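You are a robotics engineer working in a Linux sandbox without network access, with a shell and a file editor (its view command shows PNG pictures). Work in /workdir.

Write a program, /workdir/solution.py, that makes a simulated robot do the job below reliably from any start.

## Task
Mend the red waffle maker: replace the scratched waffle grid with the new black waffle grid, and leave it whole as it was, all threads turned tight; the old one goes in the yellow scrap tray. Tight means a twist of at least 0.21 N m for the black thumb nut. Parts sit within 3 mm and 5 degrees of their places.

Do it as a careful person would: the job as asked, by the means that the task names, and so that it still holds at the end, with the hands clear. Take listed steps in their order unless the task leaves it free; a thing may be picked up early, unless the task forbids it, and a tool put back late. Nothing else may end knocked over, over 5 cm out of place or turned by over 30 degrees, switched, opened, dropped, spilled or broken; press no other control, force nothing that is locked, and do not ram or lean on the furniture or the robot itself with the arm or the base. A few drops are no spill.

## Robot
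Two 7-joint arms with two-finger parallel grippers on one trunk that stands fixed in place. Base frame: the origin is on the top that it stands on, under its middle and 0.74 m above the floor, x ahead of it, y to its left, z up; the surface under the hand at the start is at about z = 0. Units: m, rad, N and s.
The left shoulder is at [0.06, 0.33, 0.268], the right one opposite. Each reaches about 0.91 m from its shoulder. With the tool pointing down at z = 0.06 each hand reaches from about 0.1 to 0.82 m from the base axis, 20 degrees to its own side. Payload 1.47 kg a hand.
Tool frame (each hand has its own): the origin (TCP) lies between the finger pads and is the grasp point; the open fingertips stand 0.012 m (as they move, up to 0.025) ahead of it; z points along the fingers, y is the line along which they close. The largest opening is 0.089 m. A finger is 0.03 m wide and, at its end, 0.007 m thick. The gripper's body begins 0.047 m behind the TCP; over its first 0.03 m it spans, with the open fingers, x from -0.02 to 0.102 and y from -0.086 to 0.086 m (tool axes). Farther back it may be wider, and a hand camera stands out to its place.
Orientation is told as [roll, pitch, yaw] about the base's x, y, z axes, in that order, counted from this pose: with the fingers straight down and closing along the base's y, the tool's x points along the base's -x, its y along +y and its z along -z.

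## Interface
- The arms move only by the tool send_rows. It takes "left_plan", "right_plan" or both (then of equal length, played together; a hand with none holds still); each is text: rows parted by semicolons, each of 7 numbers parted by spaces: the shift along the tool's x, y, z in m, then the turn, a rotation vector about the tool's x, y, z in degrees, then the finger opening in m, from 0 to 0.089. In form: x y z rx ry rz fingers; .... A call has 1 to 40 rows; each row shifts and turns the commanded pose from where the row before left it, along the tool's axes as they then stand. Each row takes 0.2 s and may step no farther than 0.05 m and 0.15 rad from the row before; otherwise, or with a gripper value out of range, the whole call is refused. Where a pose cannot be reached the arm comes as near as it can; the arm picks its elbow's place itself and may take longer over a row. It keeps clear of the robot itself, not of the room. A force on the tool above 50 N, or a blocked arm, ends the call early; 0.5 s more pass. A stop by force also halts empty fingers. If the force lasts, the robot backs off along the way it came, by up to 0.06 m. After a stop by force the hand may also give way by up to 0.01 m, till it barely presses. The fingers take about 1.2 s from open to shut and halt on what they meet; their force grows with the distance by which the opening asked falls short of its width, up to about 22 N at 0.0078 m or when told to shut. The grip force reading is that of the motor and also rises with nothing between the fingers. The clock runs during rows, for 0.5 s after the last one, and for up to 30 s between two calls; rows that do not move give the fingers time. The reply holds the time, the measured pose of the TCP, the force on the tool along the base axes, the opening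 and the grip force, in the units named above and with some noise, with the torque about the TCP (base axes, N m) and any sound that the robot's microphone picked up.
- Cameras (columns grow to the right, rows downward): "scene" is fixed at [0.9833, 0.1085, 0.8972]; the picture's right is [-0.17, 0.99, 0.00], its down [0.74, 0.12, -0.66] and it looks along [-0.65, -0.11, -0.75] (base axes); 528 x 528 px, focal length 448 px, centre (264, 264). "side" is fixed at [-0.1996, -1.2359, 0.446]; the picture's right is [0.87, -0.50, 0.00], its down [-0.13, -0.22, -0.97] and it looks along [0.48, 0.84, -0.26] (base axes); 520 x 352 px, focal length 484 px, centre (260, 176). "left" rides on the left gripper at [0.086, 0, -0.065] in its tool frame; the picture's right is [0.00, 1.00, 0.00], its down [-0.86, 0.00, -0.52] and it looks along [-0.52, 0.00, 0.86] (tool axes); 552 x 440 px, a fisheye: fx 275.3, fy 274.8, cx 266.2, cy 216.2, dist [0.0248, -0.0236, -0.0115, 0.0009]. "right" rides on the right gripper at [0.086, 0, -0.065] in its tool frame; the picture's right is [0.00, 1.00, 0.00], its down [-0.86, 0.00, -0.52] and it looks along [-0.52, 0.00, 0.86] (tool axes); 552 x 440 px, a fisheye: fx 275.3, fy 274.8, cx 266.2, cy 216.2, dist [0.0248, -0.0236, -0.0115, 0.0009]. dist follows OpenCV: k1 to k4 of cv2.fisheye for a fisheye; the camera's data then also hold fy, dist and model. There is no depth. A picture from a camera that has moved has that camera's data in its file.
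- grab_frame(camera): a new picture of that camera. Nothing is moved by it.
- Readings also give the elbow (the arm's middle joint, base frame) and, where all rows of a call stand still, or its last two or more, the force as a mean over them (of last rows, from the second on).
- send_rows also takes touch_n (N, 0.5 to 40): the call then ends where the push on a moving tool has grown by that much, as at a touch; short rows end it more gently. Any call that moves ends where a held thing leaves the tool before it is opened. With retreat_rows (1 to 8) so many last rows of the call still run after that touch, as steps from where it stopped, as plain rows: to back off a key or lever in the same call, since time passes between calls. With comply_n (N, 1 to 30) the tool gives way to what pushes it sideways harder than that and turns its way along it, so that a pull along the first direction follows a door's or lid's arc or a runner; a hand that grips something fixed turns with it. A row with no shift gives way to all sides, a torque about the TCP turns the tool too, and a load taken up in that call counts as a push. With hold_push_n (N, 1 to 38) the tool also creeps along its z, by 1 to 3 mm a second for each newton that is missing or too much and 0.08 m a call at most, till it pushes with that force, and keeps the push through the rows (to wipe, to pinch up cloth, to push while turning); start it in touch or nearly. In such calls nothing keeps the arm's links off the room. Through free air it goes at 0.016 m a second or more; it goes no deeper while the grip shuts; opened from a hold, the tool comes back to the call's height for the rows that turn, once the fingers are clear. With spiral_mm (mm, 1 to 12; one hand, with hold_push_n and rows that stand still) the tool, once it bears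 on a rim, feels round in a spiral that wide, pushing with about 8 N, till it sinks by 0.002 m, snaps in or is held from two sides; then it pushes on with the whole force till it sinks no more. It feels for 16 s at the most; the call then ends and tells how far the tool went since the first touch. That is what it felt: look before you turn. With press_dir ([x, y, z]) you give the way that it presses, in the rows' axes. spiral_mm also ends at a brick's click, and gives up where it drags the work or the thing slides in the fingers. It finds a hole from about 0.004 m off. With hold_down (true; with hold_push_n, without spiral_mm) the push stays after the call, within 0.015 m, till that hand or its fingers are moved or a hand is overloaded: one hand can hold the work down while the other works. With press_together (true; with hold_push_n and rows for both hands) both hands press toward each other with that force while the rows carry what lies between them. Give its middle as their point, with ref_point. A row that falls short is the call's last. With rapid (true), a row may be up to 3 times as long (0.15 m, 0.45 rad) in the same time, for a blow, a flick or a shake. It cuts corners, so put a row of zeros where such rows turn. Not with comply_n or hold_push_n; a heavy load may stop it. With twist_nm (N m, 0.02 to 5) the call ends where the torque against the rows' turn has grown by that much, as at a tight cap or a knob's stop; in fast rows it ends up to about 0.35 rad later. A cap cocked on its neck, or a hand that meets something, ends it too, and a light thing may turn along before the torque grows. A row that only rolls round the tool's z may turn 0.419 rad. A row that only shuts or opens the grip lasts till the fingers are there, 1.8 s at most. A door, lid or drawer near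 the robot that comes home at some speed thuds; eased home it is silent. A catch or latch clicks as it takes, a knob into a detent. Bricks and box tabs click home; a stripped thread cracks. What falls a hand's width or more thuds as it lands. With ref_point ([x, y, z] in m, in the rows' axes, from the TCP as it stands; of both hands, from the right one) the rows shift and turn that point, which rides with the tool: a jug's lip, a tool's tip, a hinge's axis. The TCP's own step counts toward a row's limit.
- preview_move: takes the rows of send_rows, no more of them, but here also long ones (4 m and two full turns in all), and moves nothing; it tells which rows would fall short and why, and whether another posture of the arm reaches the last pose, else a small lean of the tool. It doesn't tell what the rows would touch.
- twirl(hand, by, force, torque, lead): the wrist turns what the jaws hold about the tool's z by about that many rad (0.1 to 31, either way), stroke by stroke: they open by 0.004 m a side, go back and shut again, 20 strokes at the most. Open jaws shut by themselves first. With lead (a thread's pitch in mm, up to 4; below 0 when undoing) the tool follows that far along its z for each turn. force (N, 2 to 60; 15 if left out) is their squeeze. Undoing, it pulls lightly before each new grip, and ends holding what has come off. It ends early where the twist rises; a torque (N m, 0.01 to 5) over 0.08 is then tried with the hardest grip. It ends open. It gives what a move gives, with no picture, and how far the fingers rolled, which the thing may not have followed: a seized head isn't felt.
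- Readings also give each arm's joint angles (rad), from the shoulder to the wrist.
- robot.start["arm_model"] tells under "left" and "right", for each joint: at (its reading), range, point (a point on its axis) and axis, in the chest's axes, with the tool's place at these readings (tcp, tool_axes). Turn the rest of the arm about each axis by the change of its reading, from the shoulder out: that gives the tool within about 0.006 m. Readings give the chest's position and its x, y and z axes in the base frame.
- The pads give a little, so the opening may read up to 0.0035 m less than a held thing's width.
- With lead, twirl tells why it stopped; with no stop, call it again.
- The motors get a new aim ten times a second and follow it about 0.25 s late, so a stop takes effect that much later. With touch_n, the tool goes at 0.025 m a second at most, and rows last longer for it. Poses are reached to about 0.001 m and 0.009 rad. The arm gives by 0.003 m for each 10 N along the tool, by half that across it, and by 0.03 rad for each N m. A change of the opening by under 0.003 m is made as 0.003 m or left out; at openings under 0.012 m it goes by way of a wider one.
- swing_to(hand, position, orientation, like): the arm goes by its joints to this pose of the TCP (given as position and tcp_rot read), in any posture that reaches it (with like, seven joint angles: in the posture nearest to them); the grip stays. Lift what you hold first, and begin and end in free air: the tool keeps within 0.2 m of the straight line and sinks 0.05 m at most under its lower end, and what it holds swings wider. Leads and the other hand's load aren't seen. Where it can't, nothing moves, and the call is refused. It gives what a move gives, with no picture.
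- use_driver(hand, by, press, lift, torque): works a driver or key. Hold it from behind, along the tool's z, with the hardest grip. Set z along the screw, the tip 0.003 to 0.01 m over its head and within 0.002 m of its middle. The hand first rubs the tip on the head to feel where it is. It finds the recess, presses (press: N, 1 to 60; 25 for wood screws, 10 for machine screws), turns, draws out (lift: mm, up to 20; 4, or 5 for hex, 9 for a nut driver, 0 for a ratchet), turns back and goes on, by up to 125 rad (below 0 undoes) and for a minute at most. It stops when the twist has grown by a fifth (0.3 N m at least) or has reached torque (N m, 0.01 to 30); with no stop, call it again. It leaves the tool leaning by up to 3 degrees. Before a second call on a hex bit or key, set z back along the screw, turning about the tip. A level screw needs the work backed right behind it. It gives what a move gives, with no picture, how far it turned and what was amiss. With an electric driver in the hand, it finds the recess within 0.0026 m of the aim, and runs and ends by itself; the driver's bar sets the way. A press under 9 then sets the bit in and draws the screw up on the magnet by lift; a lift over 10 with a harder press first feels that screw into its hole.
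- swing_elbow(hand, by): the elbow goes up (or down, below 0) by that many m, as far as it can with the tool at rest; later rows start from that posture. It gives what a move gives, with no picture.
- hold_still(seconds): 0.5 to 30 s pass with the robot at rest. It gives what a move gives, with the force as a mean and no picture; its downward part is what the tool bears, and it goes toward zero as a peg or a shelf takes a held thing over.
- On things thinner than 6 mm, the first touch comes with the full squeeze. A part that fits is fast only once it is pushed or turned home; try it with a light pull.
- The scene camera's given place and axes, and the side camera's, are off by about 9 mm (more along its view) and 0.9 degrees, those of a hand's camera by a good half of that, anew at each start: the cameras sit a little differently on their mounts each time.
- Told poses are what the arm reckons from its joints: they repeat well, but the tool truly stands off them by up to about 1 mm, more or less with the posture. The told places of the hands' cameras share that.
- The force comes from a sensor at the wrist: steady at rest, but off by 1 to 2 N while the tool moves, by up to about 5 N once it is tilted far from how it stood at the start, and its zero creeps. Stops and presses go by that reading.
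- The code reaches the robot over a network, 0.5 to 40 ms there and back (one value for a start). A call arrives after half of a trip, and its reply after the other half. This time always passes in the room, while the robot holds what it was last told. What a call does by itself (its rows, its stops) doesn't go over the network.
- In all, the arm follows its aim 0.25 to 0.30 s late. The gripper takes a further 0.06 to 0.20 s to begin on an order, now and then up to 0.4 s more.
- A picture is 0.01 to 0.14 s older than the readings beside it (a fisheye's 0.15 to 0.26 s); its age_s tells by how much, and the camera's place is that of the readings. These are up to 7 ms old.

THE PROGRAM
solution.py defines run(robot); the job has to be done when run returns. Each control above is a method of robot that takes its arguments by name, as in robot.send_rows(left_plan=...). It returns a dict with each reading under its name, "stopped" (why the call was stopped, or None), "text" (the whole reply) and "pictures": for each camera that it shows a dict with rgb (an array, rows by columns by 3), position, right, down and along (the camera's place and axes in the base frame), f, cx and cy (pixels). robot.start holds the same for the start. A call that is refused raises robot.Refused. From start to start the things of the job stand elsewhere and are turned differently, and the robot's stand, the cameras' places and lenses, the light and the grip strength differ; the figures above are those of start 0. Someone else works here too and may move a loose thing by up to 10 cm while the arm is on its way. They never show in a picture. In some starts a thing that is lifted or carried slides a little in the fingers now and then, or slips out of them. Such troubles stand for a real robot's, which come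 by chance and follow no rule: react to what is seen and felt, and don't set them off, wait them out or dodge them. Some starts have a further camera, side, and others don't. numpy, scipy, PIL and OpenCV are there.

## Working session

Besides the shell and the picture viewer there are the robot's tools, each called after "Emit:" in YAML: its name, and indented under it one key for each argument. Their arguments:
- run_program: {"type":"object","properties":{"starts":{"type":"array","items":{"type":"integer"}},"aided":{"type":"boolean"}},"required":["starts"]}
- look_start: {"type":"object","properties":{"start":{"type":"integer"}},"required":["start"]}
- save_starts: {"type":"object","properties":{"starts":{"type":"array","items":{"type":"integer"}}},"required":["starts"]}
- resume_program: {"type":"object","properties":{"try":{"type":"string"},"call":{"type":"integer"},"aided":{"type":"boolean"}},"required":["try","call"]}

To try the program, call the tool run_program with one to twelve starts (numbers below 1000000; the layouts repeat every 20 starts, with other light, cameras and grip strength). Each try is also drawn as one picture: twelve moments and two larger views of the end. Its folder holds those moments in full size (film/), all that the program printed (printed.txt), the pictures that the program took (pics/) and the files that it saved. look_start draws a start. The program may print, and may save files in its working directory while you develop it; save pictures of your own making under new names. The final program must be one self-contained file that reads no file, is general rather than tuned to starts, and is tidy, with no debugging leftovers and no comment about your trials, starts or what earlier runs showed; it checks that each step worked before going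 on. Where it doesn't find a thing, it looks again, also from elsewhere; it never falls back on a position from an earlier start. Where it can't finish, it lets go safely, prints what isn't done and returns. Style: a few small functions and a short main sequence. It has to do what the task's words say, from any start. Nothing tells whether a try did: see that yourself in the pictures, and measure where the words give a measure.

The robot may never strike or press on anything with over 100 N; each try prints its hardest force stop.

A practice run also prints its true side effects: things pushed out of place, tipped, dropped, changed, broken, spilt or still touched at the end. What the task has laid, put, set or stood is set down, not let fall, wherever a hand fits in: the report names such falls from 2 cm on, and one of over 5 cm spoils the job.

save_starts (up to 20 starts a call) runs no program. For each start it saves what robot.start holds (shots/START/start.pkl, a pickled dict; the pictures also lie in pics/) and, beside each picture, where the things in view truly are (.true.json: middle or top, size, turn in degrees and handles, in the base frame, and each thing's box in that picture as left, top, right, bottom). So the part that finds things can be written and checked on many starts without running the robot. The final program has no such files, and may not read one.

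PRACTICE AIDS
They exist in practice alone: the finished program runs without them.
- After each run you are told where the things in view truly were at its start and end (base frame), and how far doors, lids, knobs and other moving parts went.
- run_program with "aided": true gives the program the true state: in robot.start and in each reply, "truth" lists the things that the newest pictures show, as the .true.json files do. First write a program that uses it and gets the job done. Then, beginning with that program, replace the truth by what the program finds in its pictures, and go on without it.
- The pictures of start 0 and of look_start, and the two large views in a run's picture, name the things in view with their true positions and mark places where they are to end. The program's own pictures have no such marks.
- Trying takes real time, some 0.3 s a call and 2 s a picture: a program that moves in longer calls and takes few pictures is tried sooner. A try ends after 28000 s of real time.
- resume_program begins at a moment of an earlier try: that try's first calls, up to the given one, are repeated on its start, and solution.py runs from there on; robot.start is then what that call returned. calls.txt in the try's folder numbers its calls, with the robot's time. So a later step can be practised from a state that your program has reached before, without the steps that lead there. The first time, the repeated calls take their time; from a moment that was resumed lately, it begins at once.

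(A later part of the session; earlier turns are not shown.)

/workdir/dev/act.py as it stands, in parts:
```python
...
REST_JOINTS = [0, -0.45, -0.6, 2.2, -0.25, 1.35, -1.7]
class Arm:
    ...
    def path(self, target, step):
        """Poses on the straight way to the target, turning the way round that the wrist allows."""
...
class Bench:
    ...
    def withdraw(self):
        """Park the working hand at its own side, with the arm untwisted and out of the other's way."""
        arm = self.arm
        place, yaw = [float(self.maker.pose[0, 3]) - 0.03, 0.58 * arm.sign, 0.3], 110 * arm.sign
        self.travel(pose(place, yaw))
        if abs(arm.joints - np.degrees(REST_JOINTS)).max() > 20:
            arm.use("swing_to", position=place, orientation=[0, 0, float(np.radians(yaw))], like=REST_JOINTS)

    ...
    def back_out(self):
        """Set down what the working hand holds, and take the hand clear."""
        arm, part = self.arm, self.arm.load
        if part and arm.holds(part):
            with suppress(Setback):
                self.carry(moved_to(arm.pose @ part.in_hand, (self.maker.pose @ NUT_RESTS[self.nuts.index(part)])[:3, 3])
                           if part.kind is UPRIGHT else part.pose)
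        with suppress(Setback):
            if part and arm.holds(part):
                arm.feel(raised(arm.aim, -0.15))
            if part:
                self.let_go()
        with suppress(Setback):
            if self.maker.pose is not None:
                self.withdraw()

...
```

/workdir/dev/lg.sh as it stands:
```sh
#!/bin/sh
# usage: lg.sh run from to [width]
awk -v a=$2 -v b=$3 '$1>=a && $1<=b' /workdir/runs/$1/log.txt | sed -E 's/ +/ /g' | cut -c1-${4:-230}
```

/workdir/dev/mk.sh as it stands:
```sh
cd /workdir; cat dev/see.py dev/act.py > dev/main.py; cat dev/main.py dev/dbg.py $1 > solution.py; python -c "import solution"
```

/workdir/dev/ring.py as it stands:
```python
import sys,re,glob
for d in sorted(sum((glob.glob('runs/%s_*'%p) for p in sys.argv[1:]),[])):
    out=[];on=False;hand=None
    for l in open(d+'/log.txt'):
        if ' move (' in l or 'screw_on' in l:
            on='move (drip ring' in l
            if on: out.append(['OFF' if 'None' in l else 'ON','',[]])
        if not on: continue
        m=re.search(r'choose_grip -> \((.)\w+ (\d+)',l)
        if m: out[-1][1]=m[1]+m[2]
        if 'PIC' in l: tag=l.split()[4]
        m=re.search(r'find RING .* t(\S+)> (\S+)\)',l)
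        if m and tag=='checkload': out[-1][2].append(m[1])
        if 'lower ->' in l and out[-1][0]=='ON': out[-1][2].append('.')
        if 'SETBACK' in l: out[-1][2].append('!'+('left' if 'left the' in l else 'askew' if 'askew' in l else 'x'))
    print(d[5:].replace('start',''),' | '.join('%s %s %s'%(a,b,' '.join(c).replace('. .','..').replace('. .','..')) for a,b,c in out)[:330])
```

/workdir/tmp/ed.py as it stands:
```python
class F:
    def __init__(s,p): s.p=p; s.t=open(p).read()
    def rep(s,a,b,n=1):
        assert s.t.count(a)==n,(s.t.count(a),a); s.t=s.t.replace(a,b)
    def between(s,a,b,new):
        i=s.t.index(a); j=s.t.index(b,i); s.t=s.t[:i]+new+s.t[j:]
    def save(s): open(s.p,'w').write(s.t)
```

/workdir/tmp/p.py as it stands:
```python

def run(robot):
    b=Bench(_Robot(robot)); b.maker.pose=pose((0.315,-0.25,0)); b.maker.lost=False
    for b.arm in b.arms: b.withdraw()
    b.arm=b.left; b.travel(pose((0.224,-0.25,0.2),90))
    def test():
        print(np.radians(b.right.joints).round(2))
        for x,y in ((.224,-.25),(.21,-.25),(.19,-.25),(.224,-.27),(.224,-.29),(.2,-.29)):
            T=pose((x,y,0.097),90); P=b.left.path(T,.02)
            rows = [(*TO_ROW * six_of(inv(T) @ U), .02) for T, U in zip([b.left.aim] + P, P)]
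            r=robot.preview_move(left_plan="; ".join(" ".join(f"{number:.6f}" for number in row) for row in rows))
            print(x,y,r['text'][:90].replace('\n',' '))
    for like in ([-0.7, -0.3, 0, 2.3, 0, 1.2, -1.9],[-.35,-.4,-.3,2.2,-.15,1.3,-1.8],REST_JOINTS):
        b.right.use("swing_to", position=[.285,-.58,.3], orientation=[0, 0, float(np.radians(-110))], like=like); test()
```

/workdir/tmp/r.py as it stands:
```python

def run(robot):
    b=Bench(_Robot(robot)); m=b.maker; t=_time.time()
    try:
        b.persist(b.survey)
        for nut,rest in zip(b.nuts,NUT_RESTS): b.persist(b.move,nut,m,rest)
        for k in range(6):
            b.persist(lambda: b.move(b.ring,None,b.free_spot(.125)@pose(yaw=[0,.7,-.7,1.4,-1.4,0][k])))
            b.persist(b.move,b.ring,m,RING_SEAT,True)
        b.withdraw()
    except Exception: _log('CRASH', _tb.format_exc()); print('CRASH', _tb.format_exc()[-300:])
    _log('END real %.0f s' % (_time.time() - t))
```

Emit:
run_program:
  starts: [27]
  aided: true

```text
start 27: the program crashed; ended at 24 s after 11 calls; force stops 0; side effects: none; picture: runs/030_start27/film.png
truly, at the start (base frame, m): black waffle grid middle [0.198, 0.108, 0.009], turned 11.0 degrees; batter drip ring middle [0.315, -0.25, 0.077], turned -90.0 degrees; black thumb nut middle [0.315, -0.14, 0.085], turned -90.0 degrees; black thumb nut middle [0.315, -0.36, 0.085], turned -90.0 degrees; scratched waffle grid middle [0.315, -0.25, 0.071], turned -90.0 degrees; scrap top [0.181, -0.557, 0.004], turned -94.0 degrees; red waffle maker lid middle [0.47, -0.25, 0.206], turned to 112.0 degrees (shut 0.0, open 112.0); waffle maker leaflet middle [0.57, -0.589, 0.133], turned -89.0 degrees; red waffle maker middle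 [0.32, -0.25, 0.055], turned -90.0 degrees; yellow scrap tray middle [0.181, -0.557, 0.015], turned -94.0 degrees
truly, at the end (base frame, m): black waffle grid middle [0.198, 0.108, 0.009], turned 11.0 degrees; batter drip ring middle [0.315, -0.25, 0.077], turned -90.0 degrees; black thumb nut middle [0.315, -0.14, 0.085], turned -90.0 degrees; black thumb nut middle [0.315, -0.36, 0.085], turned -90.0 degrees; scratched waffle grid middle [0.315, -0.25, 0.071], turned -90.0 degrees; scrap top [0.181, -0.557, 0.004], turned -94.0 degrees; red waffle maker middle [0.32, -0.25, 0.055], turned -90.0 degrees; red waffle maker lid middle [0.47, -0.25, 0.206], turned to 112.0 degrees (shut 0.0, open 112.0); yellow scrap tray middle [0.181, -0.557, 0.015], turned -94.0 degrees; waffle maker leaflet middle [0.57, -0.589, 0.133], turned -89.0 degrees
truly, parts that move: red waffle maker lid turns from 0 (shut) to 112 (open) degrees: 112 at the start, 112 to 112 on the way, 112 at the end
Traceback (most recent call last):
  File "solution.py", line 382, in call
    reply = getattr(self.robot, control)(**arguments)
  File "solution.py", line 972, in call
    r = getattr(s.r, name)(**kw); _st['truth'] = r.get('truth')
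Refused: it found no way there; nothing moved

The above exception was the direct cause of the following exception:

Traceback (most recent call last):
  File "solution.py", line 1042, in run
    b.right.use("swing_to", position=[.285,-.58,.3], orientation=[0, 0, float(np.radians(-110))], like=like); test()
    ~~~~~~~~~~~^^^^^^^^^^^^^^^^^^^^^^^^^^^^^^^^^^^^^^^^^^^^^^^^^^^^^^^^^^^^^^^^^^^^^^^^^^^^^^^^^^^^^^^^^^^^^
  File "solution.py", line 390, in use
    return self.call(control, hand=self.side, **arguments)
           ~~~~~~~~~^^^^^^^^^^^^^^^^^^^^^^^^^^^^^^^^^^^^^^
  File "solution.py", line 384, in call
    raise Setback(f"a move was refused ({refusal})") from refusal
<run_path>.Setback: a move was refused (it found no way there; nothing moved)
```

```bash
cd /workdir && sh dev/lg.sh 030_start27 1 20 200 | grep -v "^ File" | head -22
```

```text
 1 1.0 . send_rows left [0.3145, -0.0339, 0.3834] [ 0. 0.1 -0.1] F [0.0, 0.0, -0.2] op 0.0889 q [ 0.76 -0.1 0.19 1.7 0.02 1.54 -2.2 ] 
 2 5.1 . send_rows left [0.3145, 0.5803, 0.2991] [ -0.1 0. 110.3] F [0.0, 0.2, 0.1] op 0.0889 q [ 0. -0.54 -0.62 2.23 -0.31 1.37 -1.7 ] 
 3 6.1 . swing_elbow left [0.315, 0.58, 0.2993] [ -0.1 0. 110.3] F [0.0, -0.1, -0.1] op 0.0889 q [-0.13 -0.49 -0.52 2.23 -0.24 1.35 -1.76] {'by': 0.2} >> ['left hand out of reach, approached as far as
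 4 7.0 . send_rows left [0.285, 0.5805, 0.2999] [ -0.2 0. 109.8] F [-0.1, 0.1, 0.1] op 0.0889 q [-0.16 -0.58 -0.52 2.28 -0.28 1.38 -1.78] 
 4 7.0 withdraw ()
 4 7.0 lane (<0.3506 -0.4777 0.3762 y0.0 t0.0> <0.2850 -0.5800 0.3000 y-110.0 t0.0>)
 4 7.0 lane -> ()
 5 14.6 . send_rows right [0.285, -0.5798, 0.3011] [ 0.2 0.2 -109.9] F [0.0, 0.1, 0.0] op 0.0889 q [-0.14 -0.59 -0.54 2.28 -0.29 1.39 -1.77] 
 5 14.6 lane (<0.2850 0.5801 0.3000 y110.0 t0.1> <0.2240 -0.2500 0.2000 y90.0 t0.0>)
 5 14.6 lane -> (<0.3150 0.5801 0.3000 y110.0 t0.0> <0.3150 -0.2500 0.2000 y90.0 t0.0>)
 6 15.5 . swing_elbow left [0.2852, 0.5803, 0.3001] [ -0.1 0. 109.8] F [0.0, 0.1, -0.2] op 0.0889 q [-0.29 -0.55 -0.43 2.29 -0.22 1.36 -1.84] {'by': 0.2} >> ['left hand out of reach, approached as far
 7 16.5 . send_rows left [0.3152, 0.5801, 0.3] [ 0.1 0. 109.8] F [0.0, 0.3, -0.1] op 0.0889 q [-0.26 -0.46 -0.42 2.23 -0.19 1.34 -1.82] 
 8 21.4 . send_rows left [0.3133, -0.2501, 0.2005] [ 0. 0.1 90. ] F [0.1, 0.2, -0.1] op 0.0889 q [ 0.68 0.71 0.74 1.28 -0.48 1.32 -0.16] 
 9 22.6 . swing_elbow left [0.3137, -0.25, 0.2009] [ 0.1 0.1 90. ] F [-0.2, 0.1, -0.1] op 0.0889 q [ 0.92 0.62 0.35 1.29 -0.2 1.26 -0.3 ] {'by': 0.2} >> ['left hand out of reach, approached as far as 
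 10 24.0 . send_rows left [0.2235, -0.2501, 0.2002] [ 0. 0.1 90. ] F [0.3, -0.1, -0.2] op 0.0889 q [ 1. 0.5 0.39 1.48 -0.2 1.19 -0.16] 
```

```bash
cd /workdir && sed -i 's/for like in (\[-0.7, -0.3, 0, 2.3, 0, 1.2, -1.9\],\(.*\),REST_JOINTS)/for like in (REST_JOINTS,\1)/' tmp/p.py && tail -2 tmp/p.py | cut -c1-100 && sh dev/mk.sh tmp/p.py
```

```text
    for like in (REST_JOINTS,[-.35,-.4,-.3,2.2,-.15,1.3,-1.8]):
        b.right.use("swing_to", position=[.285,-.58,.3], orientation=[0, 0, float(np.radians(-110))]
```

Emit:
run_program:
  starts: [27]
  aided: true

```text
start 27: the program crashed; ended at 25 s after 18 calls; force stops 0; side effects: none; picture: runs/031_start27/film.png
truly, at the start (base frame, m): black waffle grid middle [0.198, 0.108, 0.009], turned 11.0 degrees; batter drip ring middle [0.315, -0.25, 0.077], turned -90.0 degrees; black thumb nut middle [0.315, -0.14, 0.085], turned -90.0 degrees; black thumb nut middle [0.315, -0.36, 0.085], turned -90.0 degrees; scratched waffle grid middle [0.315, -0.25, 0.071], turned -90.0 degrees; scrap top [0.181, -0.557, 0.004], turned -94.0 degrees; red waffle maker lid middle [0.47, -0.25, 0.206], turned to 112.0 degrees (shut 0.0, open 112.0); waffle maker leaflet middle [0.57, -0.589, 0.133], turned -89.0 degrees; red waffle maker middle [0.32, -0.25, 0.055], turned -90.0 degrees; yellow scrap tray middle [0.181, -0.557, 0.015], turned -94.0 degrees
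truly, at the end (base frame, m): black waffle grid middle [0.198, 0.108, 0.009], turned 11.0 degrees; batter drip ring middle [0.315, -0.25, 0.077], turned -90.0 degrees; black thumb nut middle [0.315, -0.14, 0.085], turned -90.0 degrees; black thumb nut middle [0.315, -0.36, 0.085], turned -90.0 degrees; scratched waffle grid middle [0.315, -0.25, 0.071], turned -90.0 degrees; scrap top [0.181, -0.557, 0.004], turned -94.0 degrees; red waffle maker middle [0.32, -0.25, 0.055], turned -90.0 degrees; red waffle maker lid middle [0.47, -0.25, 0.206], turned to 112.0 degrees (shut 0.0, open 112.0); yellow scrap tray middle [0.181, -0.557, 0.015], turned -94.0 degrees; waffle maker leaflet middle [0.57, -0.589, 0.133], turned -89.0 degrees
truly, parts that move: red waffle maker lid turns from 0 (shut) to 112 (open) degrees: 112 at the start, 112 to 112 on the way, 112 at the end
[-0.14 -0.59 -0.54  2.28 -0.29  1.39 -1.77]
0.224 -0.25 every row is in reach
0.21 -0.25 every row is in reach
0.19 -0.25 every row is in reach
0.224 -0.27 every row is in reach
0.224 -0.29 every row is in reach
0.2 -0.29 left hand would fall short: row 6 (row 6: the arm would meet the robot's body; short by 0.
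Traceback (most recent call last):
  File "solution.py", line 382, in call
    reply = getattr(self.robot, control)(**arguments)
  File "solution.py", line 972, in call
    r = getattr(s.r, name)(**kw); _st['truth'] = r.get('truth')
Refused: it found no way there; nothing moved

The above exception was the direct cause of the following exception:

Traceback (most recent call last):
  File "solution.py", line 1042, in run
    b.right.use("swing_to", position=[.285,-.58,.3], orientation=[0, 0, float(np.radians(-110))], like=like); test()
    ~~~~~~~~~~~^^^^^^^^^^^^^^^^^^^^^^^^^^^^^^^^^^^^^^^^^^^^^^^^^^^^^^^^^^^^^^^^^^^^^^^^^^^^^^^^^^^^^^^^^^^^^
  File "solution.py", line 390, in use
    return self.call(control, hand=self.side, **arguments)
           ~~~~~~~~~^^^^^^^^^^^^^^^^^^^^^^^^^^^^^^^^^^^^^^
  File "solution.py", line 384, in call
    raise Setback(f"a move was refused ({refusal})") from refusal
<run_path>.Setback: a move was refused (it found no way there; nothing moved)
```

```bash
cd /workdir && python - <<'E'
import sys; sys.path.insert(0,'tmp')
from ed import F
f=F('dev/act.py')
f.rep("if abs(arm.joints - np.degrees(REST_JOINTS)).max() > 20:","with suppress(Setback):")
f.save()
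E
sed -i 's/range(6): *$/range(4):/' tmp/r.py; grep range tmp/r.py; sh dev/mk.sh tmp/r.py
```

```text
        for k in range(4):
```

Emit:
run_program:
  starts: [27,48,46,21,28,47]
  aided: true

```text
start 27: the program ran to its end; ended at 1135 s after 510 calls; force stops 0; side effects: none; picture: runs/032_start27/film.png
truly, at the start (base frame, m): black waffle grid middle [0.198, 0.108, 0.009], turned 11.0 degrees; batter drip ring middle [0.315, -0.25, 0.077], turned -90.0 degrees; black thumb nut middle [0.315, -0.14, 0.085], turned -90.0 degrees; black thumb nut middle [0.315, -0.36, 0.085], turned -90.0 degrees; scratched waffle grid middle [0.315, -0.25, 0.071], turned -90.0 degrees; scrap top [0.181, -0.557, 0.004], turned -94.0 degrees; red waffle maker lid middle [0.47, -0.25, 0.206], turned to 112.0 degrees (shut 0.0, open 112.0); waffle maker leaflet middle [0.57, -0.589, 0.133], turned -89.0 degrees; red waffle maker middle [0.32, -0.25, 0.055], turned -90.0 degrees; yellow scrap tray middle [0.181, -0.557, 0.015], turned -94.0 degrees
truly, at the end (base frame, m): black waffle grid middle [0.198, 0.108, 0.009], turned 11.0 degrees; batter drip ring middle [0.315, -0.251, 0.077], turned -90.0 degrees; black thumb nut middle [0.229, -0.141, 0.071], turned 148.0 degrees; black thumb nut middle [0.23, -0.36, 0.071], turned 134.0 degrees; scratched waffle grid middle [0.314, -0.25, 0.071], turned -90.0 degrees; scrap top [0.181, -0.557, 0.004], turned -94.0 degrees; blueberry pan middle [0.245, 0.565, 0.03], turned -90.0 degrees; chocolate chip pan middle [0.245, 0.473, 0.03], turned -90.0 degrees; topping lid middle [0.39, 0.565, 0.013], turned -90.0 degrees; yellow scrap tray middle [0.181, -0.557, 0.015], turned -94.0 degrees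; topping lid middle [0.39, 0.473, 0.013], turned -90.0 degrees; strawberry pan middle [0.245, 0.381, 0.03], turned -90.0 degrees; waffle maker leaflet middle [0.57, -0.589, 0.133], turned -89.0 degrees; topping lid middle [0.39, 0.381, 0.013], turned -90.0 degrees; topping cooler leaflet middle [0.584, 0.69, 0.133], turned -90.0 degrees; red waffle maker lid middle [0.47, -0.25, 0.206], turned to 112.0 degrees (shut 0.0, open 112.0)
truly, parts that move: red waffle maker lid turns from 0 (shut) to 112 (open) degrees: 112 at the start, 112 to 112 on the way, 112 at the end

start 48: the program ran to its end; ended at 1235 s after 578 calls; force stops 0; side effects: none; picture: runs/032_start48/film.png
truly, at the start (base frame, m): black waffle grid middle [0.213, 0.025, 0.009], turned -76.0 degrees; batter drip ring middle [0.365, -0.3, 0.077], turned -90.0 degrees; black thumb nut middle [0.365, -0.19, 0.085], turned -90.0 degrees; black thumb nut middle [0.365, -0.41, 0.085], turned -90.0 degrees; scratched waffle grid middle [0.365, -0.3, 0.071], turned -90.0 degrees; scrap top [0.204, -0.621, 0.004], turned -62.0 degrees; red waffle maker lid middle [0.52, -0.3, 0.206], turned to 112.0 degrees (shut 0.0, open 112.0); red waffle maker middle [0.37, -0.3, 0.055], turned -90.0 degrees; waffle maker leaflet middle [0.596, -0.673, 0.133], turned -92.0 degrees; yellow scrap tray middle [0.204, -0.621, 0.015], turned -62.0 degrees
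truly, at the end (base frame, m): black waffle grid middle [0.213, 0.025, 0.009], turned -76.0 degrees; batter drip ring middle [0.365, -0.3, 0.077], turned -90.0 degrees; black thumb nut middle [0.28, -0.19, 0.071], turned -76.0 degrees; black thumb nut middle [0.28, -0.411, 0.071], turned 112.0 degrees; scratched waffle grid middle [0.364, -0.3, 0.071], turned -90.0 degrees; scrap top [0.204, -0.621, 0.004], turned -62.0 degrees; blueberry pan middle [0.295, 0.515, 0.03], turned -90.0 degrees; topping lid middle [0.44, 0.515, 0.013], turned -90.0 degrees; chocolate chip pan middle [0.295, 0.423, 0.03], turned -90.0 degrees; yellow scrap tray middle [0.204, -0.621, 0.015], turned -62.0 degrees; waffle maker leaflet middle [0.596, -0.673, 0.133], turned -92.0 degrees; topping lid middle [0.44, 0.423, 0.013], turned -90.0 degrees; red waffle maker lid middle [0.52, -0.3, 0.206], turned to 112.0 degrees (shut 0.0, open 112.0); topping cooler leaflet middle [0.634, 0.64, 0.133], turned -90.0 degrees; strawberry pan middle [0.295, 0.331, 0.03], turned -90.0 degrees; red waffle maker middle [0.37, -0.3, 0.055], turned -90.0 degrees
truly, parts that move: red waffle maker lid turns from 0 (shut) to 112 (open) degrees: 112 at the start, 112 to 112 on the way, 112 at the end

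start 46: the program ran to its end; ended at 1043 s after 443 calls; force stops 0; side effects: none; picture: runs/032_start46/film.png
truly, at the start (base frame, m): black waffle grid middle [0.243, 0.145, 0.009], turned -48.0 degrees; batter drip ring middle [0.365, -0.2, 0.077], turned -90.0 degrees; black thumb nut middle [0.365, -0.09, 0.085], turned -90.0 degrees; black thumb nut middle [0.365, -0.31, 0.085], turned -90.0 degrees; scratched waffle grid middle [0.365, -0.2, 0.071], turned -90.0 degrees; scrap top [0.337, -0.522, 0.004], turned -100.0 degrees; red waffle maker lid middle [0.52, -0.2, 0.206], turned to 112.0 degrees (shut 0.0, open 112.0); waffle maker leaflet middle [0.619, -0.462, 0.133], turned -91.0 degrees; red waffle maker middle [0.37, -0.2, 0.055], turned -90.0 degrees; yellow scrap tray middle [0.337, -0.522, 0.015], turned -100.0 degrees
truly, at the end (base frame, m): black waffle grid middle [0.242, 0.146, 0.009], turned -48.0 degrees; batter drip ring middle [0.366, -0.201, 0.077], turned -90.0 degrees; black thumb nut middle [0.28, -0.09, 0.071], turned -69.0 degrees; black thumb nut middle [0.281, -0.31, 0.071], turned -33.0 degrees; scratched waffle grid middle [0.365, -0.2, 0.071], turned -90.0 degrees; scrap top [0.337, -0.522, 0.004], turned -100.0 degrees; chocolate chip pan middle [0.295, 0.523, 0.03], turned -90.0 degrees; yellow scrap tray middle [0.337, -0.522, 0.015], turned -100.0 degrees; topping lid middle [0.44, 0.523, 0.013], turned -90.0 degrees; strawberry pan middle [0.295, 0.431, 0.03], turned -90.0 degrees; topping lid middle [0.44, 0.431, 0.013], turned -90.0 degrees; waffle maker leaflet middle [0.619, -0.462, 0.133], turned -91.0 degrees; topping cooler leaflet middle [0.634, 0.74, 0.133], turned -90.0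 degrees; red waffle maker lid middle [0.52, -0.2, 0.206], turned to 112.0 degrees (shut 0.0, open 112.0)
truly, parts that move: red waffle maker lid turns from 0 (shut) to 112 (open) degrees: 112 at the start, 112 to 112 on the way, 112 at the end

start 21: the program ran to its end; ended at 990 s after 416 calls; force stops 0; side effects: none; picture: runs/032_start21/film.png
truly, at the start (base frame, m): black waffle grid middle [0.265, 0.328, 0.009], turned -42.0 degrees; batter drip ring middle [0.365, 0.0, 0.077], turned -90.0 degrees; black thumb nut middle [0.365, 0.11, 0.085], turned -90.0 degrees; black thumb nut middle [0.365, -0.11, 0.085], turned -90.0 degrees; scratched waffle grid middle [0.365, 0.0, 0.071], turned -90.0 degrees; scrap top [0.265, -0.309, 0.004], turned -93.0 degrees; red waffle maker lid middle [0.52, 0.0, 0.206], turned to 112.0 degrees (shut 0.0, open 112.0); red waffle maker middle [0.37, 0.0, 0.055], turned -90.0 degrees; yellow scrap tray middle [0.265, -0.309, 0.015], turned -93.0 degrees; waffle maker leaflet middle [0.571, -0.378, 0.133], turned -91.0 degrees
truly, at the end (base frame, m): black waffle grid middle [0.265, 0.328, 0.009], turned -42.0 degrees; batter drip ring middle [0.366, -0.001, 0.077], turned -90.0 degrees; black thumb nut middle [0.28, 0.11, 0.071], turned 147.0 degrees; black thumb nut middle [0.281, -0.11, 0.071], turned -74.0 degrees; scratched waffle grid middle [0.365, 0.0, 0.071], turned -90.0 degrees; scrap top [0.265, -0.309, 0.004], turned -93.0 degrees; strawberry pan middle [0.295, 0.631, 0.03], turned -90.0 degrees; chocolate chip pan middle [0.295, 0.723, 0.03], turned -90.0 degrees; topping lid middle [0.44, 0.631, 0.013], turned -90.0 degrees; topping lid middle [0.44, 0.723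, 0.013], turned -90.0 degrees; blueberry pan middle [0.295, 0.815, 0.03], turned -90.0 degrees; waffle maker leaflet middle [0.571, -0.378, 0.133], turned -91.0 degrees; topping lid middle [0.44, 0.815, 0.013], turned -90.0 degrees; yellow scrap tray middle [0.265, -0.309, 0.015], turned -93.0 degrees
truly, parts that move: red waffle maker lid turns from 0 (shut) to 112 (open) degrees: 112 at the start, 112 to 112 on the way, 112 at the end

start 28: the program ran to its end; ended at 1108 s after 494 calls; force stops 0; side effects: none; picture: runs/032_start28/film.png
truly, at the start (base frame, m): black waffle grid middle [0.213, 0.025, 0.009], turned -76.0 degrees; batter drip ring middle [0.365, -0.3, 0.077], turned -90.0 degrees; black thumb nut middle [0.365, -0.19, 0.085], turned -90.0 degrees; black thumb nut middle [0.365, -0.41, 0.085], turned -90.0 degrees; scratched waffle grid middle [0.365, -0.3, 0.071], turned -90.0 degrees; scrap top [0.204, -0.621, 0.004], turned -62.0 degrees; red waffle maker lid middle [0.52, -0.3, 0.206], turned to 112.0 degrees (shut 0.0, open 112.0); waffle maker leaflet middle [0.596, -0.673, 0.133], turned -92.0 degrees; red waffle maker middle [0.37, -0.3, 0.055], turned -90.0 degrees; yellow scrap tray middle [0.204, -0.621, 0.015], turned -62.0 degrees
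truly, at the end (base frame, m): black waffle grid middle [0.213, 0.025, 0.009], turned -76.0 degrees; batter drip ring middle [0.365, -0.299, 0.077], turned -90.0 degrees; black thumb nut middle [0.282, -0.189, 0.071], turned -82.0 degrees; black thumb nut middle [0.281, -0.41, 0.071], turned 114.0 degrees; scratched waffle grid middle [0.364, -0.3, 0.071], turned -90.0 degrees; scrap top [0.204, -0.621, 0.004], turned -62.0 degrees; blueberry pan middle [0.295, 0.515, 0.03], turned -90.0 degrees; topping lid middle [0.44, 0.515, 0.013], turned -90.0 degrees; chocolate chip pan middle [0.295, 0.423, 0.03], turned -90.0 degrees; yellow scrap tray middle [0.204, -0.621, 0.015], turned -62.0 degrees; topping lid middle [0.44, 0.423, 0.013], turned -90.0 degrees; waffle maker leaflet middle [0.596, -0.673, 0.133], turned -92.0 degrees; red waffle maker lid middle [0.52, -0.3, 0.206], turned to 112.0 degrees (shut 0.0, open 112.0); topping cooler leaflet middle [0.634, 0.64, 0.133], turned -90.0 degrees; strawberry pan middle [0.295, 0.331, 0.03], turned -90.0 degrees; red waffle maker middle [0.37, -0.3, 0.055], turned -90.0 degrees
truly, parts that move: red waffle maker lid turns from 0 (shut) to 112 (open) degrees: 112 at the start, 112 to 112 on the way, 112 at the end

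start 47: the program ran to its end; ended at 1059 s after 453 calls; force stops 0; side effects: none; picture: runs/032_start47/film.png
truly, at the start (base frame, m): black waffle grid middle [0.198, 0.108, 0.009], turned 11.0 degrees; batter drip ring middle [0.315, -0.25, 0.077], turned -90.0 degrees; black thumb nut middle [0.315, -0.14, 0.085], turned -90.0 degrees; black thumb nut middle [0.315, -0.36, 0.085], turned -90.0 degrees; scratched waffle grid middle [0.315, -0.25, 0.071], turned -90.0 degrees; scrap top [0.181, -0.557, 0.004], turned -94.0 degrees; red waffle maker lid middle [0.47, -0.25, 0.206], turned to 112.0 degrees (shut 0.0, open 112.0); red waffle maker middle [0.32, -0.25, 0.055], turned -90.0 degrees; waffle maker leaflet middle [0.57, -0.589, 0.133], turned -89.0 degrees; yellow scrap tray middle [0.181, -0.557, 0.015], turned -94.0 degrees
truly, at the end (base frame, m): black waffle grid middle [0.198, 0.108, 0.009], turned 11.0 degrees; batter drip ring middle [0.315, -0.251, 0.077], turned -90.0 degrees; black thumb nut middle [0.23, -0.14, 0.071], turned 150.0 degrees; black thumb nut middle [0.23, -0.36, 0.071], turned 129.0 degrees; scratched waffle grid middle [0.315, -0.25, 0.071], turned -90.0 degrees; scrap top [0.181, -0.557, 0.004], turned -94.0 degrees; blueberry pan middle [0.245, 0.565, 0.03], turned -90.0 degrees; chocolate chip pan middle [0.245, 0.473, 0.03], turned -90.0 degrees; topping lid middle [0.39, 0.565, 0.013], turned -90.0 degrees; yellow scrap tray middle [0.181, -0.557, 0.015], turned -94.0 degrees; topping lid middle [0.39, 0.473, 0.013], turned -90.0 degrees; strawberry pan middle [0.245, 0.381, 0.03], turned -90.0 degrees; waffle maker leaflet middle [0.57, -0.589, 0.133], turned -89.0 degrees; topping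 lid middle [0.39, 0.381, 0.013], turned -90.0 degrees; topping cooler leaflet middle [0.584, 0.69, 0.133], turned -90.0 degrees; red waffle maker lid middle [0.47, -0.25, 0.206], turned to 112.0 degrees (shut 0.0, open 112.0)
truly, parts that move: red waffle maker lid turns from 0 (shut) to 112 (open) degrees: 112 at the start, 112 to 112 on the way, 112 at the end
```

```bash
cd /workdir && python dev/ring.py 032; grep SETB runs/032*/log.txt | sed -E 's/ +/ /g' | cut -c10-150; grep -h swing_to runs/032_start4[68]/log.txt | sed -E 's/ +/ /g; s/\{.*\}//' | cut -c1-200 | head -4
```

```text
032_21 OFF l0 2.0 0.6 | ON l0 1.7 8.4 . | OFF l0 1.8 0.5 | ON l0 2.0 1.1 . | OFF l0 1.7 0.7 | ON l0 1.9 0.7 . | OFF l0 2.1 0.4 | ON l0 1.6 0.2 .
032_27 OFF l0 2.4 0.3 | ON l0 2.3 0.5 . | OFF l0 !x | OFF l0 10.6 !left | OFF l0 8.2 8.6 | ON l0 2.8 0.6 . | OFF l0 1.9 0.5 | ON l0 2.2 0.5 ... | OFF l0 2.6 0.2 | ON l0 2.5 0.8 .
032_28 OFF r2 2.1 !left | OFF l0 15.1 0.6 | ON r2 1.7 0.4 .. | OFF r2 2.2 0.2 | ON r2 1.8 0.5 . | OFF r2 1.8 0.2 | ON r2 1.7 0.6 . | OFF r2 !x | OFF r2 2.4 0.4 | ON r2 1.6 0.5 .... 0.8 ...
032_46 OFF l0 2.4 0.6 | ON l0 2.3 0.2 . | OFF l0 5.1 !left | OFF l1 15.5 0.4 | ON l1 2.3 0.5 . | OFF l1 2.3 0.7 | ON l1 2.5 0.3 .. | OFF l1 1.6 0.8 | ON l1 2.2 0.1 .
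032_47 OFF l0 9.1 0.6 | ON l0 !x | ON l0 1.7 0.7 . | OFF l0 1.5 0.2 | ON l0 1.6 0.3 . | OFF l0 1.4 0.3 | ON l0 1.9 0.3 . | OFF l0 2.1 0.6 | ON l0 1.6 0.1 .
032_48 OFF r2 6.3 10.8 !left | OFF l0 2.4 0.2 | ON r2 2.3 !left | ON r2 2.4 0.6 .. | OFF r2 3.0 !x | OFF l0 2.6 0.2 | ON r2 2.2 0.5 .... | OFF r2 8.6 0.4 | ON r2 1.9 0.6 .. | OFF r2 8.6 5.3 | ON r2 2.1 !left | ON r2 2.1 0.5 ..
start27/log.txt: 269 738.3 SETBACK the drip ring has slipped out
start27/log.txt: 320 816.5 SETBACK stopped in row 1 (left hand): the held thing left the tool; the commanded pose is now the measured one
start28/log.txt: 205 646.6 SETBACK stopped in row 12 (right hand): the held thing left the tool; the commanded pose is now the measured one
start28/log.txt: 403 966.5 SETBACK the drip ring has slipped out
start46/log.txt: 258 740.7 SETBACK stopped in row 12 (left hand): the held thing left the tool; the commanded pose is now the measured one
start47/log.txt: 242 701.2 SETBACK the drip ring is no longer where it was
start48/log.txt: 209 651.6 SETBACK stopped in row 3 (right hand): the held thing left the tool; the commanded pose is now the measured one
start48/log.txt: 277 756.1 SETBACK stopped in row 5 (right hand): the held thing left the tool; the commanded pose is now the measured one
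start48/log.txt: 340 854.2 SETBACK the drip ring has slipped out
start48/log.txt: 526 1151.5 SETBACK stopped in row 5 (right hand): the held thing left the tool; the commanded pose is now the measured one
 6 8.3 . swing_to left [0.3432, 0.5796, 0.2999] [ 0. -0.1 110. ] F [0.2, 0.1, -0.1] op 0.0888 q [ 0.02 -0.44 -0.61 2.17 -0.25 1.34 -1.71]  
 8 17.1 . swing_to right [0.3428, -0.5798, 0.2996] [ 0.1 0. -110.1] F [-0.1, 0.1, 0.0] op 0.0888 q [-0.02 -0.43 -0.58 2.18 -0.24 1.33 -1.72]  
 31 47.7 . swing_to right [0.3347, -0.5803, 0.3] [ 0.2 -0.1 -109.9] F [0.0, -0.1, -0.3] op 0.0888 q [-0.01 -0.46 -0.6 2.19 -0.26 1.34 -1.72]  
 54 80.7 . swing_to left [0.3353, 0.5799, 0.2997] [ -0.1 -0.1 109.9] F [0.2, 0.1, 0.1] op 0.0888 q [ 0.01 -0.46 -0.61 2.19 -0.27 1.34 -1.71]  
```

```bash
cd /workdir && cp dev/act.py dev/act_v5.py && sh dev/mk.sh && ls runs | sed 's/.*start//' | sort -n | uniq | tr '\n' ' '; df -h . | tail -1; wc dev/main.py; awk 'length>125' dev/main.py | wc -l
```

```text
0 1 2 3 4 5 6 7 8 9 10 11 12 13 14 15 16 17 18 20 21 22 23 25 27 28 34 39 44 46 47 48 49 /dev/vda        252G  5.7G   76G   7% /
  950  5759 47762 dev/main.py
7
```

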